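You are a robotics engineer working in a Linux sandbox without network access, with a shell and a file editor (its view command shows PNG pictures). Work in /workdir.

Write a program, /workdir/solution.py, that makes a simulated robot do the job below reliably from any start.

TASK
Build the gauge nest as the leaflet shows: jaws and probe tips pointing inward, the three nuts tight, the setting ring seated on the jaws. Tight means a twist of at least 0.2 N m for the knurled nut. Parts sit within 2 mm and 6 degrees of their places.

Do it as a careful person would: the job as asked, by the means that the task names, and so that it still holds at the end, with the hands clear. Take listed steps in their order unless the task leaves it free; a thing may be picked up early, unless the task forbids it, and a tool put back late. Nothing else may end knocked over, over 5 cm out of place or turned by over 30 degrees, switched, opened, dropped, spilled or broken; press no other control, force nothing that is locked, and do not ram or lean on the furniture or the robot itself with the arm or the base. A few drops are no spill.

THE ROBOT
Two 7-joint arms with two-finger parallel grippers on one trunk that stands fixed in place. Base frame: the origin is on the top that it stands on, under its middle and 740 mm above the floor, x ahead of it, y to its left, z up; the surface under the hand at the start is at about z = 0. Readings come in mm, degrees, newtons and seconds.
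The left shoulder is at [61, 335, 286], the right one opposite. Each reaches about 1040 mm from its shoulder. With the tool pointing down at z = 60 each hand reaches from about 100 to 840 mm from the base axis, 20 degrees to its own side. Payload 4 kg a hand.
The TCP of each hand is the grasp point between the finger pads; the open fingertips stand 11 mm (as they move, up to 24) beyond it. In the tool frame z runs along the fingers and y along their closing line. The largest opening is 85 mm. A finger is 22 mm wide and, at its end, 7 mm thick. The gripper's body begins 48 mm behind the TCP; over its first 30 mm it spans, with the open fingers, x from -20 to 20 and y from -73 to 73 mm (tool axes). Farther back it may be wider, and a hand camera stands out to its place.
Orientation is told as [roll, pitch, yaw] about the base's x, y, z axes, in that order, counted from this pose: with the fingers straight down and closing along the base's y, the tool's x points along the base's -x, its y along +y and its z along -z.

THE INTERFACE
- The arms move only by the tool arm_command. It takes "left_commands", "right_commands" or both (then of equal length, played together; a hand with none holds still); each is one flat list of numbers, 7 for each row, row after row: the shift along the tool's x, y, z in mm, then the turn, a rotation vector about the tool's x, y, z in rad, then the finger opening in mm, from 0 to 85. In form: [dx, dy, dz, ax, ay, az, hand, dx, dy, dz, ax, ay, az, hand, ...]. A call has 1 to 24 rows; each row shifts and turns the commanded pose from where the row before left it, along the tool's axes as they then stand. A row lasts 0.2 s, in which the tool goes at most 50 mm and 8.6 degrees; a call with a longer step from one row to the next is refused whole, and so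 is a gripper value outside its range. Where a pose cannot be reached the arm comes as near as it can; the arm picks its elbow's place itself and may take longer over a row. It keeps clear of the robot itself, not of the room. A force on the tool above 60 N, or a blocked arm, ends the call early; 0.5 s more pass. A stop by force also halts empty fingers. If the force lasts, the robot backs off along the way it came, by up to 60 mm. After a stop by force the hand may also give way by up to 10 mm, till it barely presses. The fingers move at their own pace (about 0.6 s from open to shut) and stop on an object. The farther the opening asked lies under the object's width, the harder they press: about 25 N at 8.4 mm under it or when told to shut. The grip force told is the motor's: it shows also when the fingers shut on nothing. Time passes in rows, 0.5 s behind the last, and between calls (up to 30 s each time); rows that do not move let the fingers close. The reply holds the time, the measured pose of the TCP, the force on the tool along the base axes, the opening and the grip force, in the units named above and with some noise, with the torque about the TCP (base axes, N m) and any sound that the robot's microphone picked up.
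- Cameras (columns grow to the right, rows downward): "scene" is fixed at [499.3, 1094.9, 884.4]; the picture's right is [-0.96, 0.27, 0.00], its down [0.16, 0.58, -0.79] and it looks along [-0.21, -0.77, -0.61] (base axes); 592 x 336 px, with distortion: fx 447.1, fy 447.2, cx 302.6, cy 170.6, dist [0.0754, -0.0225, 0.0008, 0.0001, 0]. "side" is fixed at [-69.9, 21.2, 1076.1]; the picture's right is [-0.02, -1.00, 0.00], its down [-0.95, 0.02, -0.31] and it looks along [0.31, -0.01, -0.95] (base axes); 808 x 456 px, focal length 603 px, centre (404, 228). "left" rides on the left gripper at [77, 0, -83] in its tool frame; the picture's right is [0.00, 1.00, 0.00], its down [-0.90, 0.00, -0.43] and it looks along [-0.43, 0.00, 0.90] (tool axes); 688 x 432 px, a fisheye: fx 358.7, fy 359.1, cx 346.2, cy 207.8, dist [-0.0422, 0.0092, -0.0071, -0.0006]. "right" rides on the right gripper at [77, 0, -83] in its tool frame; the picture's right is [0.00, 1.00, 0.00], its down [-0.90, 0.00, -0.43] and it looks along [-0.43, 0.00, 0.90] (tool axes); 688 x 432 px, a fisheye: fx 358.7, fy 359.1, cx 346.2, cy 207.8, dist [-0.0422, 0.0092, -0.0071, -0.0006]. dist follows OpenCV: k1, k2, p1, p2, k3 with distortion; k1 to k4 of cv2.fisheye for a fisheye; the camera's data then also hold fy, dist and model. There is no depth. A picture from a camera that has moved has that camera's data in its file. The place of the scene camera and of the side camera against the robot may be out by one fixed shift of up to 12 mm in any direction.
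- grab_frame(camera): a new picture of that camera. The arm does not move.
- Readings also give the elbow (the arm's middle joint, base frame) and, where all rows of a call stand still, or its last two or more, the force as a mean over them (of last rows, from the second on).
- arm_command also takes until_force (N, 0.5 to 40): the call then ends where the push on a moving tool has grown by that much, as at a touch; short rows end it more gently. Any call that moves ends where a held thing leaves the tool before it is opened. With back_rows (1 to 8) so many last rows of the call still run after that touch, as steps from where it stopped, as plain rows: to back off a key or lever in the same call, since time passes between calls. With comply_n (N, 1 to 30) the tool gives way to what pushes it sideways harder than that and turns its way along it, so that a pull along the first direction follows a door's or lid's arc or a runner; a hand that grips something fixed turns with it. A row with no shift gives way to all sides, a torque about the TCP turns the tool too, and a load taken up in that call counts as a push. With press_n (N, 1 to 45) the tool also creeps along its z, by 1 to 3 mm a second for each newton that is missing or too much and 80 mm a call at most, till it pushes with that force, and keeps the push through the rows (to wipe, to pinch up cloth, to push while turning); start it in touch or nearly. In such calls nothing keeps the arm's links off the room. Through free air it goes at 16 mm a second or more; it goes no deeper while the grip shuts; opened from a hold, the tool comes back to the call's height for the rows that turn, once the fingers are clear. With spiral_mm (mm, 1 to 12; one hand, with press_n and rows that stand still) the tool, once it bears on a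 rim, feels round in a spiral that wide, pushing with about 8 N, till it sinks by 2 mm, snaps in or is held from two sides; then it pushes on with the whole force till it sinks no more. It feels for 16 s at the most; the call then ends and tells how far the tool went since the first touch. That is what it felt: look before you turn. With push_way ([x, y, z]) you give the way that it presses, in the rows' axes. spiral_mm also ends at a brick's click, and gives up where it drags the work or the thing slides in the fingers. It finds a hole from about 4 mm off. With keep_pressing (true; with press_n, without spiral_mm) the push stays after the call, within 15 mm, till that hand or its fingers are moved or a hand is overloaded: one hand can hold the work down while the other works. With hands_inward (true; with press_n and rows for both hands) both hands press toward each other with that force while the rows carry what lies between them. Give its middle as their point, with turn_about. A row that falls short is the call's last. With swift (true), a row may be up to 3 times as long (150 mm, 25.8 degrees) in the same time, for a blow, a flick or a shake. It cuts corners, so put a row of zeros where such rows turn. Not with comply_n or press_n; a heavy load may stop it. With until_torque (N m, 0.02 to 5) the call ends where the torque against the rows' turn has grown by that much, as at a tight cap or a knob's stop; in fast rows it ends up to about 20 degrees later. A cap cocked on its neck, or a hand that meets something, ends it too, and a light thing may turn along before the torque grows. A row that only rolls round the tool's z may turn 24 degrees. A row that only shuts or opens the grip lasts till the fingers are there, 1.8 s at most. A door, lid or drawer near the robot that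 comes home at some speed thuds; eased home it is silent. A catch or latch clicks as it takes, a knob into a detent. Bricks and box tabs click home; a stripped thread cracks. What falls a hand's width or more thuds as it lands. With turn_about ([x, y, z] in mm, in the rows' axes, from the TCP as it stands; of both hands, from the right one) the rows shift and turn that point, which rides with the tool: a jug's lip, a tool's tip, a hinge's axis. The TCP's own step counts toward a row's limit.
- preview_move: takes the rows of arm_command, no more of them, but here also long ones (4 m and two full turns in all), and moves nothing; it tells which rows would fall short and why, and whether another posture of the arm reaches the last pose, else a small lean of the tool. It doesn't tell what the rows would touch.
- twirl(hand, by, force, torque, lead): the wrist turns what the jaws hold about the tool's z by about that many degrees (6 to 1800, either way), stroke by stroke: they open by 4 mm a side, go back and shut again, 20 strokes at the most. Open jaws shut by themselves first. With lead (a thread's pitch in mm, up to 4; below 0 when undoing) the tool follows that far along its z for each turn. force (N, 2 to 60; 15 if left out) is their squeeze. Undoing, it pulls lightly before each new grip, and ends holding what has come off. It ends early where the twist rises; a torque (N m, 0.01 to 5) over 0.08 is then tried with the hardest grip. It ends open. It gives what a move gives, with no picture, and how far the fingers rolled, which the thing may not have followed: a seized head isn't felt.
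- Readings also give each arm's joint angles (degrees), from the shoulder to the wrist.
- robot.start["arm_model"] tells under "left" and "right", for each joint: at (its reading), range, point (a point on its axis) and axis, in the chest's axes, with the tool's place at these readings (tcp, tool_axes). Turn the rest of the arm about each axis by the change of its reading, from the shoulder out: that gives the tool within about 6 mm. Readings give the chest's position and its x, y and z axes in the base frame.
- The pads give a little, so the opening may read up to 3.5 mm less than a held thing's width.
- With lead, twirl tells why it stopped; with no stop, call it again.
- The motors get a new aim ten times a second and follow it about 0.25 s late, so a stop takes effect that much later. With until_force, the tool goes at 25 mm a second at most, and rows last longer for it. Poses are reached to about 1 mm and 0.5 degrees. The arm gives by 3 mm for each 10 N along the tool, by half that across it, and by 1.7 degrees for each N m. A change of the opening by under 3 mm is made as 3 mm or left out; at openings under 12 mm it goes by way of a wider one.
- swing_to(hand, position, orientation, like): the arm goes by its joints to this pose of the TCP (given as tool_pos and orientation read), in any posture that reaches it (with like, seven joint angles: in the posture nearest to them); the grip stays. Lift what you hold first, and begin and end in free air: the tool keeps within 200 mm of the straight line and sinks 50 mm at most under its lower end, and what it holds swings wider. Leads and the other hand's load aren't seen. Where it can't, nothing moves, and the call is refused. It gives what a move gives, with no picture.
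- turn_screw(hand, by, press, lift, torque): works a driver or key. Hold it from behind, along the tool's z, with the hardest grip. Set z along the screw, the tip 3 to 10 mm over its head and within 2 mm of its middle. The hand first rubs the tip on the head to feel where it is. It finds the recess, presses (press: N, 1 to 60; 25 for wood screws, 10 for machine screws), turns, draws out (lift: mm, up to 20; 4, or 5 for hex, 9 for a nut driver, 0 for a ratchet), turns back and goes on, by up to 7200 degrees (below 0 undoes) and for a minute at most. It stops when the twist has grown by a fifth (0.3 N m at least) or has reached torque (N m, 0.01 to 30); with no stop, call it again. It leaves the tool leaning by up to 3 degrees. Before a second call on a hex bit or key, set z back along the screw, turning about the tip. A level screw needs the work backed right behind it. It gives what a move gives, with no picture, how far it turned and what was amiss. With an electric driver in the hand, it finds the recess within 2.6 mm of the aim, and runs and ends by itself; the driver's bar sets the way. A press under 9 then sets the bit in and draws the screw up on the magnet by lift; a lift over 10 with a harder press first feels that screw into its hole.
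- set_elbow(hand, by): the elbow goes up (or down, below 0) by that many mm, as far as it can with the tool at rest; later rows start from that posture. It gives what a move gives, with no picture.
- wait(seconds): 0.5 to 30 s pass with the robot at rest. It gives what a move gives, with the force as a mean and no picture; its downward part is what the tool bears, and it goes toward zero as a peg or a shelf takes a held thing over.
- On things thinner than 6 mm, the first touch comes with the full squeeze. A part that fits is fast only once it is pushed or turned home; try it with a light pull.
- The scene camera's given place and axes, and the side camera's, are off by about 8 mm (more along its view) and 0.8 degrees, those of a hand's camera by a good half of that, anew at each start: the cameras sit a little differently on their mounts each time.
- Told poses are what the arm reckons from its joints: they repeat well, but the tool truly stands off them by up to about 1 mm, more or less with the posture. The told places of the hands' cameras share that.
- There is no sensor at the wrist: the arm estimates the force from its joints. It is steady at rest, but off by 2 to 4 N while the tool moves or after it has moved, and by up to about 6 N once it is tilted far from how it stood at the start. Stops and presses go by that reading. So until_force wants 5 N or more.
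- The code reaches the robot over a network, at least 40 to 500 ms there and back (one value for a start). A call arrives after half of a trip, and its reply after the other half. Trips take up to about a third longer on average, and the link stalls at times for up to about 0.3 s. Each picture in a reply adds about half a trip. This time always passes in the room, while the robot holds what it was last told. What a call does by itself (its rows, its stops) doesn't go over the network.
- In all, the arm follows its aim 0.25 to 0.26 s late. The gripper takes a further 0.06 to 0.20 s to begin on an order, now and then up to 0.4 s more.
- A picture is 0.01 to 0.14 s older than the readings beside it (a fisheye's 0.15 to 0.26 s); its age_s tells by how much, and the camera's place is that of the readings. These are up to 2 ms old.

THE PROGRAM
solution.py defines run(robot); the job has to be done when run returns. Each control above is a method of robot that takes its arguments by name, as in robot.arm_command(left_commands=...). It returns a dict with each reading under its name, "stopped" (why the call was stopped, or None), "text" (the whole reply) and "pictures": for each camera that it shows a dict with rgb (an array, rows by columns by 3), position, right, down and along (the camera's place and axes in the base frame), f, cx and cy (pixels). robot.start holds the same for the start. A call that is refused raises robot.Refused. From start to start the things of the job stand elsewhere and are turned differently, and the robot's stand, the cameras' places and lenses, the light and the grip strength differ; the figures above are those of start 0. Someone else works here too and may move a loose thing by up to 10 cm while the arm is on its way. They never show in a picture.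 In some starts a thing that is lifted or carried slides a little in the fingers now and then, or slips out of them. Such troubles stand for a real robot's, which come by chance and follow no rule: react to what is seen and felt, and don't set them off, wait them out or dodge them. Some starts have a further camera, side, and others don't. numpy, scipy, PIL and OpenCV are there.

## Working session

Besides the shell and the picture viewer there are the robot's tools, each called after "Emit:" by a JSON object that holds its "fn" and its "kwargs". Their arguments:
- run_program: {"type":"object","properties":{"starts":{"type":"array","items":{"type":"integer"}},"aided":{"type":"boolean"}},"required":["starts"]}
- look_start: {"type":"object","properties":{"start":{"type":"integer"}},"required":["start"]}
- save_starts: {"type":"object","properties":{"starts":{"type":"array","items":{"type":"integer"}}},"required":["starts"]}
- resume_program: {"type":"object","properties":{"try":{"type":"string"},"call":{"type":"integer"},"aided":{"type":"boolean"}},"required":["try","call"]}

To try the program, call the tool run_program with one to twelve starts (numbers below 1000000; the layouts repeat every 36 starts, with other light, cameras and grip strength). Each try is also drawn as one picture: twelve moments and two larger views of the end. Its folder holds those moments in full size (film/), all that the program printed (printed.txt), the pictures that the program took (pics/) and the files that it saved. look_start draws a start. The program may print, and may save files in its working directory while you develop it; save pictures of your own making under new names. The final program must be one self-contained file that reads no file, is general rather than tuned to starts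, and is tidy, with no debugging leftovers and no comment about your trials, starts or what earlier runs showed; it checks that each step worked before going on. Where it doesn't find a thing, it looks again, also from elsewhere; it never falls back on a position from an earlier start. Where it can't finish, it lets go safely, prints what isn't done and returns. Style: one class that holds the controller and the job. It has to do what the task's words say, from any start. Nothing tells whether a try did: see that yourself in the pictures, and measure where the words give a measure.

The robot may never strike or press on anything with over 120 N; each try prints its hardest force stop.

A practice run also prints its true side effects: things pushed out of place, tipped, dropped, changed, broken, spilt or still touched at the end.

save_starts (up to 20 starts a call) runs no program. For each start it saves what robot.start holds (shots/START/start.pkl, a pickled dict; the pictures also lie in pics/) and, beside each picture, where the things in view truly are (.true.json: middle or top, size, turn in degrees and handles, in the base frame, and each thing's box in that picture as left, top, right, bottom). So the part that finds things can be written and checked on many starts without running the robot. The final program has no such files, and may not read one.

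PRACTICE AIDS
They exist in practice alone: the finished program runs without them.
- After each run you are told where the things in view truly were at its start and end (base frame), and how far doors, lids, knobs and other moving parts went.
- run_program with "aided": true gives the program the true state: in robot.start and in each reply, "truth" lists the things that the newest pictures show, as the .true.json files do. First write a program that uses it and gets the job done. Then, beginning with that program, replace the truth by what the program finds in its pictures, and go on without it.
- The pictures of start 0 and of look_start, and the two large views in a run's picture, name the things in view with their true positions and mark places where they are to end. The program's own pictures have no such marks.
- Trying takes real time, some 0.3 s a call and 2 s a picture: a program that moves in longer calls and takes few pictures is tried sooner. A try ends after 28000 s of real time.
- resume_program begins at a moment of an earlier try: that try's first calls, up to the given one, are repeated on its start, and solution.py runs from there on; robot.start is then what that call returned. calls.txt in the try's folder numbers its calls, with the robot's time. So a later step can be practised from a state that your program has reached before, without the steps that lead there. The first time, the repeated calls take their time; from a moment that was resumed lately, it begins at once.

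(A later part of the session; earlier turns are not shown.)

```bash
cd /workdir; ls; ls src dev v; wc -l src/*; cat src/a_head.py src/b_shape0.py src/b_shape1.py
```

```text
dev
pics
runs
shots
solution.py
src
start0
v
dev:
cam.py
lib0.py
mfit.py
mont.py
shapes_p.py
summ.py
t1.py
t2.py
t3.py
t4.py
t5.py
t6.py
x1.pkl
x_cam.pkl
x_tool.pkl

src:
a_head.py
b_shape0.py
b_shape1.py
c_vision.py
d_arm.py

v:
m.png
m2.png
   72 src/a_head.py
   61 src/b_shape0.py
  129 src/b_shape1.py
  161 src/c_vision.py
  128 src/d_arm.py
  551 total
"""Builds the gauge nest: jaws, nuts, cradles, probes and the setting ring, in the leaflet's order.

Lengths are in mm and poses are 4 x 4 matrices, in the base frame unless a name says otherwise.
The hand cameras are calibrated on the nest plate; parts are found by colour and located by
fitting edge models; arm postures are planned against a model of the bench.
"""
import itertools
from types import SimpleNamespace as Record

import cv2
import numpy as np
from scipy.spatial import ConvexHull
from scipy.spatial.transform import Rotation

HANDS = ('left', 'right')
X, Y, Z = np.eye(3)


# ---------------------------------------------------------------- poses

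def shift(x=0.0, y=0.0, z=0.0):
    pose = np.eye(4)
    pose[:3, 3] = x, y, z
    return pose


def turn(axis, degrees):
    pose = np.eye(4)
    pose[:3, :3] = cv2.Rodrigues(np.asarray(axis, float) * np.radians(degrees))[0]
    return pose


def nudge(six):
    """The pose of a shift (mm) and a rotation vector (degrees)."""
    return shift(*six[:3]) @ turn(six[3:], 1.0)


def inverse(pose):
    out = np.eye(4)
    out[:3, :3] = pose[:3, :3].T
    out[:3, 3] = -pose[:3, :3].T @ pose[:3, 3]
    return out


def carry(pose, points):
    return np.asarray(points, float) @ pose[:3, :3].T + pose[:3, 3]


def rotation_between(a, b):
    """Rotation vector (degrees, in a's axes) that takes pose a to pose b."""
    return np.degrees(Rotation.from_matrix(a[:3, :3].T @ b[:3, :3]).as_rotvec())


def angle_between(a, b):
    return float(np.linalg.norm(rotation_between(a, b)))


def distance(a, b):
    return float(np.linalg.norm(a[:3, 3] - b[:3, 3]))


def heading(pose):
    return float(np.degrees(np.arctan2(pose[1, 0], pose[0, 0])))


def unit(v):
    return v / np.maximum(np.linalg.norm(v, axis=-1, keepdims=True), 1e-9)


DOWN = turn(Y, 180)          # the tool pointing straight down, at orientation [0, 0, 0]


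# ---------------------------------------------------------------- shapes

def new_shape():
    return Record(points=np.zeros((0, 3)), tangents=np.zeros((0, 3)), rods=[], solids=[], corners=[])


def add_edges(shape, points, tangents):
    shape.points = np.vstack([shape.points, points])
    shape.tangents = np.vstack([shape.tangents, np.broadcast_to(tangents, np.shape(points))])


def spaced(length, gap):
    count = max(1, round(length / gap + 0.01))
    return (np.arange(count) + 0.5) / count


def add_line(shape, a, b, gap=2.0):
    a, b = np.array(a, float), np.array(b, float)
    add_edges(shape, a + spaced(np.linalg.norm(b - a), gap)[:, None] * (b - a), unit(b - a))


def add_loop(shape, corners, gap=2.0):
    for a, b in zip(corners, np.roll(corners, -1, 0)):
        add_line(shape, a, b, gap)


def circle(centre, axis, radius, shares):
    first = Y if abs(axis[0]) > 0.5 else X
    angle = 2 * np.pi * np.asarray(shares)[:, None]
    spokes = np.cos(angle) * first + np.sin(angle) * np.cross(axis, first)
    return np.asarray(centre, float) + radius * spokes, np.cross(axis, spokes)


def add_circle(shape, centre, axis, radius, gap=1.5):
    add_edges(shape, *circle(centre, axis, radius, spaced(2 * np.pi * radius, gap)))


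def box_corners(xs, ys, zs):
    return np.array(list(itertools.product(xs, ys, zs)), float)


def solid_of(corners, inset=0.15):
    """The planes of the corners' convex hull, set in a little so that it does not hide its own edges."""
    planes = ConvexHull(corners).equations
    return planes[np.unique(planes.round(5), axis=0, return_index=True)[1]] + [0, 0, 0, inset]


def add_solid(shape, corners):
    shape.solids.append(solid_of(corners))
    shape.corners.append(np.asarray(corners, float))


def add_rod(shape, start, axis, radius, length, gap=1.5, ends=(0, 1)):
    start = np.array(start, float)
    shape.rods.append((start, axis, radius, spaced(length, gap) * length))
    for end in ends:
        add_circle(shape, start + end * length * axis, axis, radius, gap)
    add_solid(shape, np.vstack([circle(start + end * length * axis, axis, radius, np.arange(20) / 20)[0]
                                for end in (0, 1)]))


# The plate's frame lies on the bench under its middle, with x through a stud. A part's x points inward
# when it is fitted, and its frame lies under its middle (a probe's on its axis).
PLATE_RADIUS, PLATE_TOP = 107.6, 12.0
STUD_CIRCLE, STUD_TOP, DOWEL_CIRCLE, PIN_TOP = 64.0, 35.0, 36.0, 21.0
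CRADLE_CIRCLE, CRADLE_HOLES = 78.0, 9.0
JAW_CIRCLE, JAW_STEP, JAW_WALL = 52.4, 14.0, 23.0
PROBE_LEVEL = 27.2


def plate_shape():
    shape = new_shape()
    for z in (0, PLATE_TOP - 0.2):
        add_circle(shape, (0, 0, z), Z, PLATE_RADIUS, 4)
    add_solid(shape, np.vstack([circle((0, 0, z), Z, PLATE_RADIUS, np.arange(48) / 48)[0]
                                for z in (0, PLATE_TOP - 0.2)]))
    add_loop(shape, np.array([(x, y, PLATE_TOP) for x, y in ((8, 20), (-8, 20), (-8, -20), (8, -20))]), 1.0)
    for angle in (0, 120, 240):
        spoke = turn(Z, angle)[:3, 0]
        for radius in (DOWEL_CIRCLE, -CRADLE_CIRCLE - CRADLE_HOLES, -CRADLE_CIRCLE + CRADLE_HOLES):
            add_rod(shape, radius * spoke + PLATE_TOP * Z, Z, 2.45, 6.5, 1.0, ends=(0,))
        add_solid(shape, np.vstack([circle(STUD_CIRCLE * spoke + z * Z, Z, 3.2, np.arange(8) / 8)[0]
                                    for z in (PLATE_TOP, STUD_TOP)]))
    for side in (-1, 1):
        add_line(shape, (side * 127.7, -11.8, 4), (side * 127.7, 11.8, 4))
        for y in (-11.8, 11.8):
            add_line(shape, (side * 109, y, 4), (side * 127.7, y, 4))
        add_solid(shape, box_corners((side * 100, side * 127.7), (-11.8, 11.8), (0, 4)))
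        add_solid(shape, box_corners((side * 113, side * 123), (-5, 5), (0, 9)))
    return shape


def jaw_shape():
    shape, half, end = new_shape(), 10.85, 24.45
    wall = [(11.9, JAW_STEP), (11.9, 19), (8.85, JAW_WALL), (3.35, JAW_WALL), (3.35, JAW_STEP)]
    profile = [(-end, 0), (end, 0), (end, JAW_STEP - 0.2)] + wall + [(-end, JAW_STEP - 0.2)]
    for y in (-half, half):
        add_loop(shape, np.array([(x, y, z) for x, z in profile]))
    for x, z in profile:
        add_line(shape, (x, -half, z), (x, half, z))
    add_solid(shape, box_corners((-end, end), (-half, half), (0, JAW_STEP - 0.2)))
    add_solid(shape, [(x, y, z) for x, z in wall[1:4] + [(3.35, 0), (11.9, 0)] for y in (-half, half)])
    for radius, hole in ((STUD_CIRCLE, 3.5), (DOWEL_CIRCLE, 2.85)):
        for z in (0, JAW_STEP - 0.2):
            add_circle(shape, (JAW_CIRCLE - radius, 0, z), Z, hole, 0.8)
    return shape


def nut_shape():
    shape = new_shape()
    add_rod(shape, (0, 0, 3), Z, 12.6, 10, ends=(0,))
    add_rod(shape, (0, 0, 0), Z, 8.5, 3, ends=(0,))
    add_circle(shape, (0, 0, 13.8), Z, 12.1)
    add_circle(shape, (0, 0, 14), Z, 4.9, 1.0)
    return shape


def cradle_shape():
    shape, half, end, inner, floor = new_shape(), 11.8, 22.85, 14.85, 12.0
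    post = [(half, 35.2), (7.3, 35.2), (4.3, 31.3), (4.3, 23.3)]
    fork = post + [(-y, z) for y, z in post[::-1]]
    for side in (-1, 1):
        add_loop(shape, np.array([(side * end, y, z) for y, z in fork + [(-half, 0), (half, 0)]]))
        add_loop(shape, np.array([(side * inner, y, z) for y, z in fork + [(-half, floor), (half, floor)]]))
        for y, z in fork:
            add_line(shape, (side * inner, y, z), (side * end, y, z))
        add_line(shape, (-end, side * half, 0), (end, side * half, 0))
        add_line(shape, (-inner, side * half, floor), (inner, side * half, floor))
        for z in (0, floor):
            add_circle(shape, (side * CRADLE_HOLES, 0, z), Z, 2.95, 0.8)
        add_solid(shape, box_corners((side * inner, side * end), (-half, half), (0, 23.3)))
        for flank in (-1, 1):
            add_solid(shape, [(side * x, flank * y, z) for x in (inner, end)
                              for y, z in post[:3] + [(4.3, 0), (half, 0)]])
    add_solid(shape, box_corners((-end, end), (-half, half), (0, floor)))
    return shape


def probe_shape():
    shape = new_shape()
    for start, end, radius, ends in ((-35.6, -26.5, 5.4, (0, 1)), (-26.5, -13.5, 3.75, ()),
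                                     (-13.5, 13.5, 6.9, (0, 1)), (13.5, 25.7, 3.75, (1,)), (25.7, 33.2, 2.0, (1,))):
        add_rod(shape, (start, 0, 0), X, radius, end - start, ends=ends)
    return shape


def ring_shape():
    shape = new_shape()
    for z in (0, 26):
        for radius in (39.3, 30.6):
            add_circle(shape, (0, 0, z), Z, radius, 3)
    shape.rods.append((np.zeros(3), Z, 40.0, spaced(26, 3) * 26))
    for k in range(12):
        add_solid(shape, np.vstack([circle((0, 0, z), Z, radius, np.array([k, k + 1]) / 12)[0]
                                    for z in (0, 26) for radius in (39.3, 31.6)]))
    return shape


PLATE = plate_shape()
SHAPES = {'jaw': jaw_shape(), 'nut': nut_shape(), 'cradle': cradle_shape(), 'probe': probe_shape(),
          'ring': ring_shape()}


def seats_of(kind):
    """The places of this kind of part in the plate's frame."""
    if kind == 'ring':
        return [shift(z=PLATE_TOP + JAW_STEP)]
    first, radius, level = {'jaw': (0, JAW_CIRCLE, 0), 'nut': (0, STUD_CIRCLE, JAW_STEP),
                            'cradle': (60, CRADLE_CIRCLE, 0), 'probe': (60, CRADLE_CIRCLE, PROBE_LEVEL)}[kind]
    return [turn(Z, first + 120 * k) @ shift(radius, 0, PLATE_TOP + level) @ turn(Z, 180) for k in range(3)]


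# ---------------------------------------------------------------- the gripper, in tool axes

def tip_reach(opening):
    """How far the fingertips stand beyond the TCP."""
    return float(np.interp(opening, [0, 14, 26, 40, 60, 72, 85], [24.1, 24.0, 23.8, 22.5, 18.8, 15.5, 10.7]))


def finger_screens(opening):
    """Solids that cover the gripper, as far as its camera sees it."""
    half, tip, solids = opening / 2, tip_reach(opening), []
    for side in (-1, 1):
        solids.append(solid_of(box_corners((-11.7, 11.7), (side * (half + 0.3), side * (half + 8)), (tip - 40, tip + 1))))
        solids.append(solid_of(box_corners((-10, 10), (side * (half + 5), side * (half + 17)), (tip - 45, tip - 5))))
        solids.append(solid_of(box_corners((-23, 23), (side * (half - 2), side * (half + 34)), (-90, tip - 36))))
    solids.append(solid_of(box_corners((-26, 26), (-60, 60), (-90, -38))))
    return solids
```

```bash
cd /workdir; cat src/c_vision.py src/d_arm.py
```

```text
# ---------------------------------------------------------------- pictures

def make_view(picture):
    """A picture with its camera; pose takes camera axes (right, down, along) to the base frame."""
    u, _, vt = np.linalg.svd(np.array([picture['right'], picture['down'], picture['along']], float).T)
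    pose = shift(*picture['position'])
    pose[:3, :3] = u @ vt
    light = 255 * (np.asarray(picture['rgb'], np.float32) / 255) ** 1.4
    return Record(image=cv2.GaussianBlur(light, (0, 0), 0.7), pose=pose,
                  focal=np.array([picture['f'], picture.get('fy', picture['f'])]),
                  centre=np.array([picture['cx'], picture['cy']]),
                  dist=np.array(picture.get('dist', [0.0] * 5)), fisheye=picture.get('model') == 'fisheye', screens=[])


def lens_gain(view, t):
    k, t2 = view.dist, t * t
    return 1 + t2 * (k[0] + t2 * (k[1] + (t2 * (k[2] + t2 * k[3]) if view.fisheye else 0)))


def pixels(view, q):
    """Pixels of points given in the camera's axes; what the lens cannot see lands far outside."""
    r = np.maximum(np.hypot(q[..., 0], q[..., 1]), 1e-9)
    angle = np.arctan2(r, q[..., 2])
    t = angle if view.fisheye else np.tan(np.minimum(angle, 1.0))
    radius = np.where(angle < (1.2 if view.fisheye else 0.85), t * lens_gain(view, t), 9.0)
    return q[..., :2] * (radius / r)[..., None] * view.focal + view.centre


def project(view, points):
    return pixels(view, carry(inverse(view.pose), points))


def on_level(view, px, z):
    """Where the rays of these pixels meet the level z."""
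    m = (np.asarray(px, float) - view.centre) / view.focal
    t = radius = np.maximum(np.linalg.norm(m, axis=-1), 1e-9)
    for _ in range(6):
        t = radius / lens_gain(view, np.minimum(t, 1.3))
    angle = t if view.fisheye else np.arctan(t)
    ray = np.concatenate([m * (np.sin(angle) / radius)[..., None], np.cos(angle)[..., None]], -1)
    ray = ray @ view.pose[:3, :3].T
    return view.pose[:3, 3] + ray * ((z - view.pose[2, 3]) / np.minimum(ray[..., 2], -1e-3))[..., None]


def in_picture(view, px, margin=4):
    height, width = view.image.shape[:2]
    inside = (px >= margin).all(-1) & (px[..., 0] < width - margin) & (px[..., 1] < height - margin)
    if view.fisheye:
        inside &= np.linalg.norm((px - view.centre) / view.focal, axis=-1) < 0.93
    return inside


def sample(image, px):
    flat = np.asarray(px, np.float32).reshape(-1, 2)
    padded = np.pad(flat, ((0, -len(flat) % 512 + 512), (0, 0))).reshape(-1, 512, 2)
    values = cv2.remap(image, padded, None, cv2.INTER_LINEAR, borderMode=cv2.BORDER_REPLICATE)
    return values.reshape(-1, *image.shape[2:])[:len(flat)].reshape(px.shape[:-1] + image.shape[2:])


def hidden(points, eye, solids):
    """Which points a convex solid hides from the eye."""
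    out = np.zeros(len(points), bool)
    for solid in solids:
        depth = points @ solid[:, :3].T + solid[:, 3]
        slope = (eye @ solid[:, :3].T + solid[:, 3]) - depth
        cross = -depth / np.where(np.abs(slope) < 1e-9, 1e-9, slope)
        enter = np.where(slope < 0, cross, 0.0).max(1)
        leave = np.where(slope >= 0, cross, 1.0).min(1)
        out |= np.maximum(enter, 0.0) < np.minimum(leave, 1.0)
    return out


def moved_solids(pose, solids):
    back = inverse(pose)
    return [solid @ back for solid in solids]


def contour(shape, eye):
    """Points and directions on the shape's edges and on the flanks of its round rods, seen from eye."""
    points, tangents = [shape.points], [shape.tangents]
    for start, axis, radius, stations in shape.rods:
        across = eye - start - axis * ((eye - start) @ axis)
        lean = min(radius / max(np.linalg.norm(across), 1e-6), 1.0)
        across = unit(across)
        for side in (-1, 1):
            flank = radius * (lean * across + side * np.sqrt(1 - lean ** 2) * np.cross(axis, across))
            points.append(start + flank + stations[:, None] * axis)
            tangents.append(np.tile(axis, (len(stations), 1)))
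    return np.vstack(points), np.vstack(tangents)


def seen_edges(view, shape, pose):
    """The visible contour of a shape at a pose: indices, points, pixels and pixel normals."""
    to_camera = inverse(view.pose) @ pose
    eye = inverse(to_camera)[:3, 3]
    points, tangents = contour(shape, eye)
    q = carry(to_camera, points)
    px = pixels(view, q)
    along = pixels(view, q + 0.1 * tangents @ to_camera[:3, :3].T) - px
    scale = 0.1 * view.focal[0] / np.linalg.norm(q, axis=1)
    index = np.flatnonzero(in_picture(view, px) & (np.linalg.norm(along, axis=1) > 0.25 * scale))
    own = np.count_nonzero(~hidden(points, eye, shape.solids))
    index = index[~hidden(points[index], eye, shape.solids)]
    index = index[~hidden(carry(pose, points[index]), view.pose[:3, 3], view.screens)]
    return Record(index=index, points=points[index], px=px[index], share=len(index) / max(own, 1),
                  normals=unit(along[index])[:, ::-1] * [1, -1])


def match_edges(view, px, normals, reach):
    """For each pixel: how far along its normal the best image edge lies, and how strong that is."""
    steps = np.arange(-reach - 1.0, reach + 1.01, 0.5)
    sideways = normals[:, ::-1] * [1, -1]
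    line = px[:, None] + steps[None, :, None] * normals[:, None]
    profile = sum(sample(view.image, line + k * sideways[:, None]) for k in (-1.2, 0, 1.2)) / 3
    slope = np.linalg.norm(profile[:, 2:] - profile[:, :-2], axis=2)
    slope *= 80 / (12 + profile.mean((1, 2)))[:, None]
    before, here, after = slope[:, :-2], slope[:, 1:-1], slope[:, 2:]
    steps = steps[2:-2]
    worth = np.sqrt(here) * np.exp(-0.5 * (steps / (0.7 * reach)) ** 2) * (here >= before) * (here >= after)
    rows, best = np.arange(len(px)), worth.argmax(1)
    a, b, c = before[rows, best], here[rows, best], after[rows, best]
    offset = steps[best] + 0.25 * np.clip((a - c) / np.minimum(a - 2 * b + c, -1e-6), -1, 1)
    return offset, np.where(worth[rows, best] > 0, b, 0.0)


def fit_edges(scene, spread, reaches=(6, 4, 3, 2, 2)):
    """Fits parameters so that model edges fall on image edges.

    scene(x) lists (view, shape, pose); x starts at zero, and spread says how far it is expected to go.
    Gives x, and the share of the visible model edges that the pictures bear out.
    """
    x, weak = np.zeros(len(spread)), 1.0 / np.square(spread)
    support = 0.0
    for reach in reaches:
        sights = scene(x)
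        edges = [seen_edges(*sight) for sight in sights]
        if sum(len(e.px) for e in edges) < 12:
            return x, 0.0

        def drift(sights_now):
            out = []
            for (view, shape, pose), e in zip(sights_now, edges):
                to_camera = inverse(view.pose) @ pose
                points = contour(shape, inverse(to_camera)[:3, 3])[0][e.index]
                out.append(((pixels(view, carry(to_camera, points)) - e.px) * e.normals).sum(1))
            return np.concatenate(out)

        matches = [match_edges(sight[0], e.px, e.normals, reach) for sight, e in zip(sights, edges) if len(e.px)]
        offset, strength = (np.concatenate(part) for part in zip(*matches))
        jacobian = np.column_stack([drift(scene(x + 1e-3 * d)) / 1e-3 for d in np.eye(len(x))])
        trust = np.clip((strength - 2.0) / 8.0, 0, 1)
        step = np.zeros(len(x))
        for width in (0.6, 0.4, 0.3, 0.25):
            weight = trust / (1 + ((offset - jacobian @ step) / (width * reach)) ** 2) ** 2
            normal = jacobian.T @ (jacobian * weight[:, None]) + np.diag(weak)
            step = np.linalg.solve(normal, jacobian.T @ (weight * offset) - weak * x)
        x = x + step
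        support = float(np.mean(trust * (np.abs(offset - jacobian @ step) < 1.0)))
    return x, support


# ---------------------------------------------------------------- arms

def joint_frames(arm, joints):
    """For rows of joint angles: the motion of each link from the model's own posture (n x 7 x 4 x 4)."""
    angles = np.radians(np.atleast_2d(joints) - arm.at)
    spins = Rotation.from_rotvec((angles[..., None] * arm.axes).reshape(-1, 3)).as_matrix().reshape(-1, 7, 3, 3)
    frames = np.zeros((len(angles), 7, 4, 4))
    frames[..., :3, :3], frames[..., 3, 3] = spins, 1
    frames[..., :3, 3] = arm.points - (spins @ arm.points[..., None])[..., 0]
    for k in range(1, 7):
        frames[:, k] = frames[:, k - 1] @ frames[:, k]
    return frames


def joint_places(arm, frames):
    return (frames[..., :3, :3] @ arm.points[..., None])[..., 0] + frames[..., :3, 3]


def make_arm(model, chest, tool):
    """The arm's joints, told at the posture where all angles are zero and it stands straight up."""
    told = Record(at=np.array(model['at']), axes=unit(np.array(model['axis'])), tool=tool,
                  points=np.array(model['point']) + chest)
    frames = joint_frames(told, np.zeros(7))[0]
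    points = joint_places(told, frames)
    axes = (frames[:, :3, :3] @ told.axes[..., None])[..., 0]
    arm = Record(at=np.zeros(7), axes=axes, points=points, tool=frames[6] @ tool, limits=np.array(model['range']),
                 signs=np.sign(axes[np.arange(7), [2, 1, 2, 1, 2, 1, 2]]),
                 shoulder=np.array([*points[0, :2], points[1, 2]]),
                 upper=points[3, 2] - points[1, 2], fore=points[5, 2] - points[3, 2])
    arm.wrist = carry(inverse(arm.tool), points[5])
    return arm


def tool_at(arm, joints):
    return joint_frames(arm, joints)[:, 6] @ arm.tool


def settle(arm, joints, goals, rounds=4):
    """The postures next to these that put the tool at the goals, and whether they do."""
    for _ in range(rounds):
        frames = joint_frames(arm, joints)
        tools = frames[:, 6] @ arm.tool
        twist = Rotation.from_matrix(goals[..., :3, :3] @ tools[:, :3, :3].transpose(0, 2, 1)).as_rotvec()
        error = np.hstack([goals[..., :3, 3] - tools[:, :3, 3], 200 * twist])
        axes = (frames[..., :3, :3] @ arm.axes[..., None])[..., 0]
        jacobian = np.concatenate([np.cross(axes, tools[:, None, :3, 3] - joint_places(arm, frames)), 200 * axes], 2)
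        gram = jacobian.transpose(0, 2, 1) @ jacobian + 25 * np.eye(6)
        joints = joints + np.degrees(jacobian @ np.linalg.solve(gram, error[..., None]))[..., 0]
    return joints, np.linalg.norm(error, axis=1) < 1.0


def joint_room(arm, joints):
    """Degrees left to the nearest joint limit; the elbow's count fourfold, as the reach hangs on them."""
    return (np.minimum(joints - arm.limits[:, 0], arm.limits[:, 1] - joints) * [1, 1, 1, 4, 1, 1, 1]).min(-1)


def postures(arm, tool, swivels=(0, -15, 15, -30, 30, -50, 50)):
    """Elbow-up postures that reach a tool pose, and how far each swivels the elbow from straight up."""
    line = carry(tool, arm.wrist) - arm.shoulder
    span = np.linalg.norm(line)
    bend = np.degrees(np.arccos(np.clip((span ** 2 - arm.upper ** 2 - arm.fore ** 2) / (2 * arm.upper * arm.fore), -1, 1)))
    if not 14 < bend < arm.limits[3, 1]:
        return np.zeros((0, 7)), np.zeros(0)
    ahead, along = line / span, (arm.upper ** 2 - arm.fore ** 2 + span ** 2) / (2 * span)
    up, found = unit(Z - ahead * ahead[2]), []
    for swivel in swivels:
        upper = along * ahead + np.sqrt(arm.upper ** 2 - along ** 2) * (turn(ahead, swivel)[:3, :3] @ up)
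        sign = 1 if upper[:2] @ line[:2] > 0 else -1
        pan = np.degrees(np.arctan2(sign * upper[1], sign * upper[0]))
        lean = sign * np.degrees(np.arccos(upper[2] / arm.upper))
        frame = turn(Z, pan) @ turn(Y, lean)
        fore = frame[:3, :3].T @ (line - upper)
        roll = np.degrees(np.arctan2(fore[1], fore[0]))
        rest = ((frame @ turn(Z, roll) @ turn(Y, bend))[:3, :3].T @ tool[:3, :3]) @ arm.tool[:3, :3].T
        for side in (1, -1):
            wrist = np.degrees([np.arctan2(side * rest[1, 2], side * rest[0, 2]), side * np.arccos(np.clip(rest[2, 2], -1, 1)),
                                np.arctan2(side * rest[2, 1], -side * rest[2, 0])])
            if abs(wrist[0]) < 125:
                found.append([*(np.array([pan, lean, roll, bend, *wrist]) * arm.signs), swivel])
    found = np.array(found)
    joints, reached = settle(arm, found[:, :7], tool)
    good = reached & (joint_room(arm, joints) > 3)
    return joints[good], found[good, 7]


# Balls (x, y, z, radius) that cover the hand with its camera and the wrist, in tool axes.
HAND_BALLS = np.array([(0, 0, -88, 42), (0, 0, -125, 46), (0, 0, -165, 48), (0, 0, -205, 48), (0, 0, -245, 50),
                       (0, 0, -280, 52), (86, 0, -98, 30), (55, 0, -120, 24), (55, -26, -162, 28),
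                       (55, 26, -162, 28), (0, -38, -66, 27), (0, 38, -66, 27)], float)


def body_balls(arm, joints, opening):
    """Centres (n x m x 3) and radii of balls that cover the arm; those of the hand and fingers come first."""
    half, tip = opening / 2, tip_reach(opening)
    fingers = [(0, side * y, z, r) for side in (-1, 1)
               for y, z, r in ((half + 4, tip - 10, 13), (half + 8, tip - 28, 14), (half + 15, tip - 50, 23))]
    hand = np.vstack([HAND_BALLS, fingers])
    frames = joint_frames(arm, joints)
    places, tools = joint_places(arm, frames), frames[:, 6] @ arm.tool
    shares = np.linspace(0, 1, 8)[:, None]
    centres = [hand[:, :3] @ tools[:, :3, :3].transpose(0, 2, 1) + tools[:, None, :3, 3],
               places[:, None, 5] + shares[:-1] * (places[:, None, 3] - places[:, None, 5]),
               places[:, None, 3] + shares[:-1] * (places[:, None, 1] - places[:, None, 3])]
    radii = [hand[:, 3], [58, 52, 48, 48, 48, 50, 56], [70, 60, 54, 54, 54, 54, 60]]
    return np.concatenate(centres, 1), np.concatenate(radii), len(hand)


def off_segment(points, a, b):
    a, line = np.asarray(a, float), np.asarray(b, float) - a
    share = np.clip(((points - a) * line).sum(-1) / (line * line).sum(-1), 0, 1)
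    return np.linalg.norm(points - a - share[..., None] * line, axis=-1)


def off_solid(points, solid):
    """A lower bound of the distance from a convex solid; below zero inside it."""
    return (points @ solid[:, :3].T + solid[:, 3]).max(-1)


TRUNK_BAR = solid_of(box_corners((-120, 78), (-29, 29), (85, 120)), 0)
TRUNK_FOOT = solid_of(np.vstack([circle((0, 0, z), Z, 52, np.arange(12) / 12)[0] for z in (-5, 90)]), 0)


def off_trunk(points):
    mast = off_segment(points, (-10, 0, 110), (-175, 0, 890)) - 22
    head = off_segment(points, (-172, -60, 896), (-172, 60, 896)) - 60
    return np.minimum.reduce([mast, head, off_solid(points, TRUNK_BAR), off_solid(points, TRUNK_FOOT)])
```

```bash
cd /workdir; cat dev/lib0.py dev/mfit.py dev/cam.py dev/mont.py; ls -la . | head -40
```

```text
import numpy as np, cv2, pickle
from scipy.spatial.transform import Rotation as Rot
R0=np.diag([-1.,1.,-1.])
def rmat(rpy): return Rot.from_euler('xyz',rpy,degrees=True).as_matrix()@R0
class B:
    def __init__(s,robot):
        s.r=robot; s.last=robot.start; s.g={'left':85,'right':85}; s.n=0
    def pose(s,h): return np.array(s.last[h+'_tool_pos'],float), rmat(s.last[h+'_orientation'])
    def rows(s,h,p,R,g=None,step=45,ang=8,p0=None,Rs=None):
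        if p0 is None: p0,Rs=s.pose(h)
        if g is not None: s.g[h]=g
        rv=Rot.from_matrix(Rs.T@R).as_rotvec()
        n=int(max(1,np.ceil(np.linalg.norm(p-p0)/step),np.ceil(np.degrees(np.linalg.norm(rv))/ang)))
        out=[]
        for i in range(n):
            Ri=Rs@Rot.from_rotvec(rv*i/n).as_matrix()
            out.append(list(Ri.T@(p-p0)/n)+list(rv/n)+[s.g[h]])
        return out
    def send(s,h,rows,**k):
        for i in range(0,len(rows),24):
            s.last=s.r.arm_command(**{h+'_commands':[float(x) for r in rows[i:i+24] for x in r]},**k)
            if s.last['stopped']: print('STOP',s.last['stopped']); break
        return s.last
    def go(s,h,p,rpy,g=None,step=45,**k):
        p=np.array(p,float); R=rmat(rpy) if len(np.shape(rpy))==1 else rpy
        s.send(h,s.rows(h,p,R,g,step),**k)
        print('go',h,p.round(1),rpy if len(np.shape(rpy))==1 else '','->',s.last[h+'_tool_pos'],s.last[h+'_orientation'],'F',s.last[h+'_contact_force'],'w',s.last[h+'_grip_width'],'t',s.last['time'],list(s.last['pictures']))
    def pic(s,c,name=None):
        r=s.r.grab_frame(camera=c)
        s.n+=1
        pickle.dump({k:v for k,v in r.items()},open(f'p_{name or s.n}.pkl','wb'))
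        return r
class C(B):
    def __init__(s,robot):
        super().__init__(robot); s.cmd={h:s.pose(h) for h in s.g}
    def extra(s):
        return {k:v for k,v in s.last.items() if not any(k.endswith(e) for e in ('tool_pos','orientation','contact_force','wrist_torque','grip_width','gripper_force','joint angles','elbow','chest position','chest axes','pictures','truth','text','time')) and v is not None}
    def mv(s,h,p,rpy,g=None,step=45,hold=0,quiet=False,**k):
        p=np.array(p,float); R=rmat(rpy) if len(np.shape(rpy))==1 else rpy
        rows=s.rows(h,p,R,g,step,8,*s.cmd[h])+[[0]*6+[s.g[h]]]*hold
        s.send(h,rows,**k); s.cmd[h]=(p,R)
        q,Q=s.pose(h)
        bad=np.linalg.norm(q-p)>2.5 or Rot.from_matrix(Q@R.T).magnitude()>0.02
        if bad or s.last['stopped']: s.cmd[h]=(q,Q); print('SHORT',s.extra())
        if not quiet: print('mv',h,p.round(1),'err',(q-p).round(2),np.degrees(Rot.from_matrix(Q@R.T).as_rotvec()).round(2),'F',s.last[h+'_contact_force'],'w',s.last[h+'_grip_width'],s.last[h+'_gripper_force'],'t',s.last['time'])
    def snap(s,h,name):
        r=s.r.grab_frame(camera=h); r['reading']={k:v for k,v in s.last.items() if k not in('pictures','truth')}
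        pickle.dump(r,open(f'p_{name}.pkl','wb')); return r
    def view(s,h,target,dist,yaw,pitch,name,off=0):
        R=Rot.from_euler('z',yaw,degrees=True).as_matrix()@rmat([0,pitch,0])
        a=np.radians(25.45+off); ax=R@np.array([-np.sin(a),0,np.cos(a)]); cam=np.array(target)-ax*dist
        s.mv(h,cam-R@np.array([76.3,0,-82.5]),R,hold=1,quiet=True)
        s.snap(h,name)
    def find(s,name,near):
        c=[t for t in s.last['truth'] if name in t['name']]
        return min(c,key=lambda t:np.linalg.norm(np.array(t['centre'][:2])-near[:2]))
import sys,glob,pickle,inspect
for f in ('src/a_head.py','src/b_shape0.py','src/c_vision.py','dev/shapes_p.py'): exec(open('/workdir/'+f).read())
sys.path.insert(0,'/workdir/dev')
from mont import mont
np.set_printoptions(suppress=True,precision=2,linewidth=180)
def tool_of(r,h):
    T=shift(*r[h+'_tool_pos']); T[:3,:3]=Rotation.from_euler('xyz',r[h+'_orientation'],degrees=True).as_matrix()@DOWN[:3,:3]; return T
def LV(run,n):
    r=pickle.load(open(glob.glob(f'/workdir/runs/{run}*/p_{n}.pkl')[0],'rb')); h,p=list(r['pictures'].items())[0]; v=make_view(p); v.rgb=p['rgb']
    v.tool=tool_of(r['reading'],h); v.width=r['reading'][h+'_grip_width']; v.reading=r['reading']; return v
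def with_pose(v,T): 
    w=Record(**vars(v)); w.pose=T; return w
def draw(v,shape,pose,s=3,size=None,gain=1.3):
    e=seen_edges(v,shape,pose)
    if not len(e.px): return np.zeros((9,9,3),np.uint8)
    lo=e.px.min(0); hi=e.px.max(0); c=np.round((lo+hi)/2)
    if size is None: size=int(max(hi-lo))+16
    s=s if s<20 else s/size
    M=np.array([[s,0,-(c[0]-size/2)*s],[0,s,-(c[1]-size/2)*s]])
    im=cv2.warpAffine(np.ascontiguousarray(v.rgb[...,::-1]),M,(int(size*s),int(size*s)),flags=cv2.INTER_CUBIC)
    im=np.clip(255*(im/255.)**(1/gain),0,255).astype(np.uint8)
    for p in e.px@M[:,:2].T+M[:,2]: cv2.circle(im,(int(p[0]*16),int(p[1]*16)),14,(0,0,255),-1,cv2.LINE_AA,4)
    return im
def defaults(fn): return {k:p.default for k,p in inspect.signature(fn).parameters.items()}
def fingers(width,tip):
    out=[]
    for s in (-1,1):
        out.append(solid_of(box_corners((-13,13),(s*(width/2-2),s*(width/2+18)),(tip-45,tip+2))))
        out.append(solid_of(box_corners((-24,24),(s*max(width/2-30,0),s*80),(-90,tip-33))))
    return out
def allviews(run):
    import os
    out={}
    for f in sorted(glob.glob(f'/workdir/runs/{run}*/p_*.pkl')):
        n=os.path.basename(f)[2:-4]
        if 'show' in n: continue
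        v=LV(run,n); v.screens=moved_solids(v.tool,fingers(v.width,np.interp(v.width,[0,14,26,40,60,85],[24.1,24,23.8,22.5,18.8,10.7]))); v.name=n; out[n]=v
    return out
import numpy as np, cv2, pickle, json, glob
class Cam:
    def __init__(s,p):
        s.p=p; s.rgb=p['rgb']; s.t=np.array(p['position'],float)
        R=np.array([p['right'],p['down'],p['along']],float).T
        u,_,vt=np.linalg.svd(R); s.R=u@vt
        s.f=np.array([p['f'],p.get('fy',p['f'])]); s.c=np.array([p['cx'],p['cy']]); s.model=p.get('model'); s.d=p.get('dist')
    def proj(s,P):
        q=(np.asarray(P,float)-s.t)@s.R
        if s.model=='fisheye':
            r=np.hypot(q[...,0],q[...,1]); th=np.arctan2(r,q[...,2]); t2=th*th; d=s.d
            k=th*(1+t2*(d[0]+t2*(d[1]+t2*(d[2]+t2*d[3]))))/np.maximum(r,1e-9)
            k=np.where(th<1.25,k,1e3)
            return q[...,:2]*k[...,None]*s.f+s.c
        z=np.maximum(q[...,2],1e-3); x=q[...,0]/z; y=q[...,1]/z
        if s.d is not None:
            k1,k2,p1,p2,k3=s.d; r2=np.minimum(x*x+y*y,1.5); k=1+r2*(k1+r2*(k2+r2*k3))
            x,y=x*k+2*p1*x*y+p2*(r2+2*x*x),y*k+p1*(r2+2*y*y)+2*p2*x*y
        return np.stack([x,y],-1)*s.f+s.c
    def ray(s,u):
        m=(np.asarray(u,float)-s.c)/s.f
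        if s.model=='fisheye':
            rd=np.linalg.norm(m,axis=-1); th=rd.copy(); d=s.d
            for _ in range(8):
                t2=th*th; th=rd/(1+t2*(d[0]+t2*(d[1]+t2*(d[2]+t2*d[3]))))
            v=np.concatenate([m*(np.sin(th)/np.maximum(rd,1e-9))[...,None],np.cos(th)[...,None]],-1)
        else:
            x,y=m[...,0],m[...,1]
            if s.d is not None:
                k1,k2,p1,p2,k3=s.d
                for _ in range(6):
                    r2=x*x+y*y; k=1+r2*(k1+r2*(k2+r2*k3)); x,y=(m[...,0]-2*p1*x*y-p2*(r2+2*x*x))/k,(m[...,1]-p1*(r2+2*y*y)-2*p2*x*y)/k
            v=np.stack([x,y,np.ones_like(x)],-1); v/=np.linalg.norm(v,axis=-1,keepdims=True)
        return v@s.R.T
    def onz(s,u,z=0):
        v=s.ray(u); return s.t+v*((z-s.t[2])/v[...,2])[...,None]
    def ortho(s,x0,x1,y0,y1,res,z=0):
        X,Y=np.meshgrid(np.arange(x1,x0,-res),np.arange(y1,y0,-res),indexing='ij')
        u=s.proj(np.stack([X,Y,np.full_like(X,z)],-1)).astype(np.float32)
        return cv2.remap(s.rgb,u[...,0],u[...,1],cv2.INTER_CUBIC)
def start(i): return pickle.load(open(f'/workdir/shots/{i}/start.pkl','rb'))
def truth(i):
    th={}
    for f in glob.glob(f'/workdir/shots/{i}/pics/*.true.json'):
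        for t in json.load(open(f))['things']: th[(t['name'],tuple(t['centre']))]=t
    return list(th.values())
def load(run,n):
    r=pickle.load(open(glob.glob(f'/workdir/runs/{run}*/p_{n}.pkl')[0],'rb')); c=Cam(list(r['pictures'].values())[0]); c.reading=r.get('reading'); return c
def tri(cams,us):
    A=np.zeros((3,3)); b=np.zeros(3)
    for c,u in zip(cams,us):
        v=c.ray(np.array(u,float)); M=np.eye(3)-np.outer(v,v); A+=M; b+=M@c.t
    return np.linalg.solve(A,b)
def crop(c,P,w=170,h=150,s=3,gain=1.0):
    u=c.proj(np.array(P,float))
    im=cv2.getRectSubPix(np.ascontiguousarray(c.rgb[...,::-1]),(w,h),(float(round(u[0])),float(round(u[1]))))
    im=cv2.resize(im,None,fx=s,fy=s,interpolation=cv2.INTER_CUBIC)
    return np.clip(255*(im/255.)**(1/gain),0,255).astype(np.uint8)
PARTS=('stepped jaw','knurled nut','probe cradle','gauge probe','setting ring')
def plate_xy(i):
    T=truth(i)
    for t in T:
        if t['name']=='rubber boot': return np.array(t['centre'][:2])-[54.8,316.4]
        if t['name']=='probe rest': return np.array(t['centre'][:2])-[293-338.2,-282-111.6]
    for t in T:
        if t['name']=='leaflet': return np.array(t['centre'][:2])-[587-338.2,600-111.6]
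import sys, cv2, numpy as np
def mont(files, cols, out, scale=1.0):
    ims=[cv2.imread(f) if isinstance(f,str) else f for f in files]
    ims=[i for i in ims if i is not None]
    h=max(i.shape[0] for i in ims); w=max(i.shape[1] for i in ims)
    rows=(len(ims)+cols-1)//cols
    M=np.zeros((rows*h,cols*w,3),np.uint8)
    for k,i in enumerate(ims):
        M[k//cols*h:k//cols*h+i.shape[0],k%cols*w:k%cols*w+i.shape[1]]=i
    if scale!=1: M=cv2.resize(M,None,fx=scale,fy=scale,interpolation=cv2.INTER_AREA if scale<1 else cv2.INTER_CUBIC)
    cv2.imwrite(out,M)
if __name__=='__main__':
    mont(sys.argv[4:],int(sys.argv[1]),sys.argv[3],float(sys.argv[2]))
total 44
drwxr-xr-x  9 agent agent 4096 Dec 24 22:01 .
drwxr-xr-x 22 root  root  4096 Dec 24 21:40 ..
drwxr-xr-x  2 agent agent 4096 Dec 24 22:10 dev
drwxr-xr-x  2 agent agent 4096 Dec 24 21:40 pics
drwxr-xr-x  5 agent agent 4096 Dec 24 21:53 runs
drwxr-xr-x 38 agent agent 4096 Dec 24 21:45 shots
-rw-r--r--  1 agent agent 5918 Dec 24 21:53 solution.py
drwxr-xr-x  2 agent agent 4096 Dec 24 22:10 src
drwxr-xr-x  3 agent agent 4096 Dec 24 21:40 start0
drwxr-xr-x  2 agent agent 4096 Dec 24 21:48 v
```

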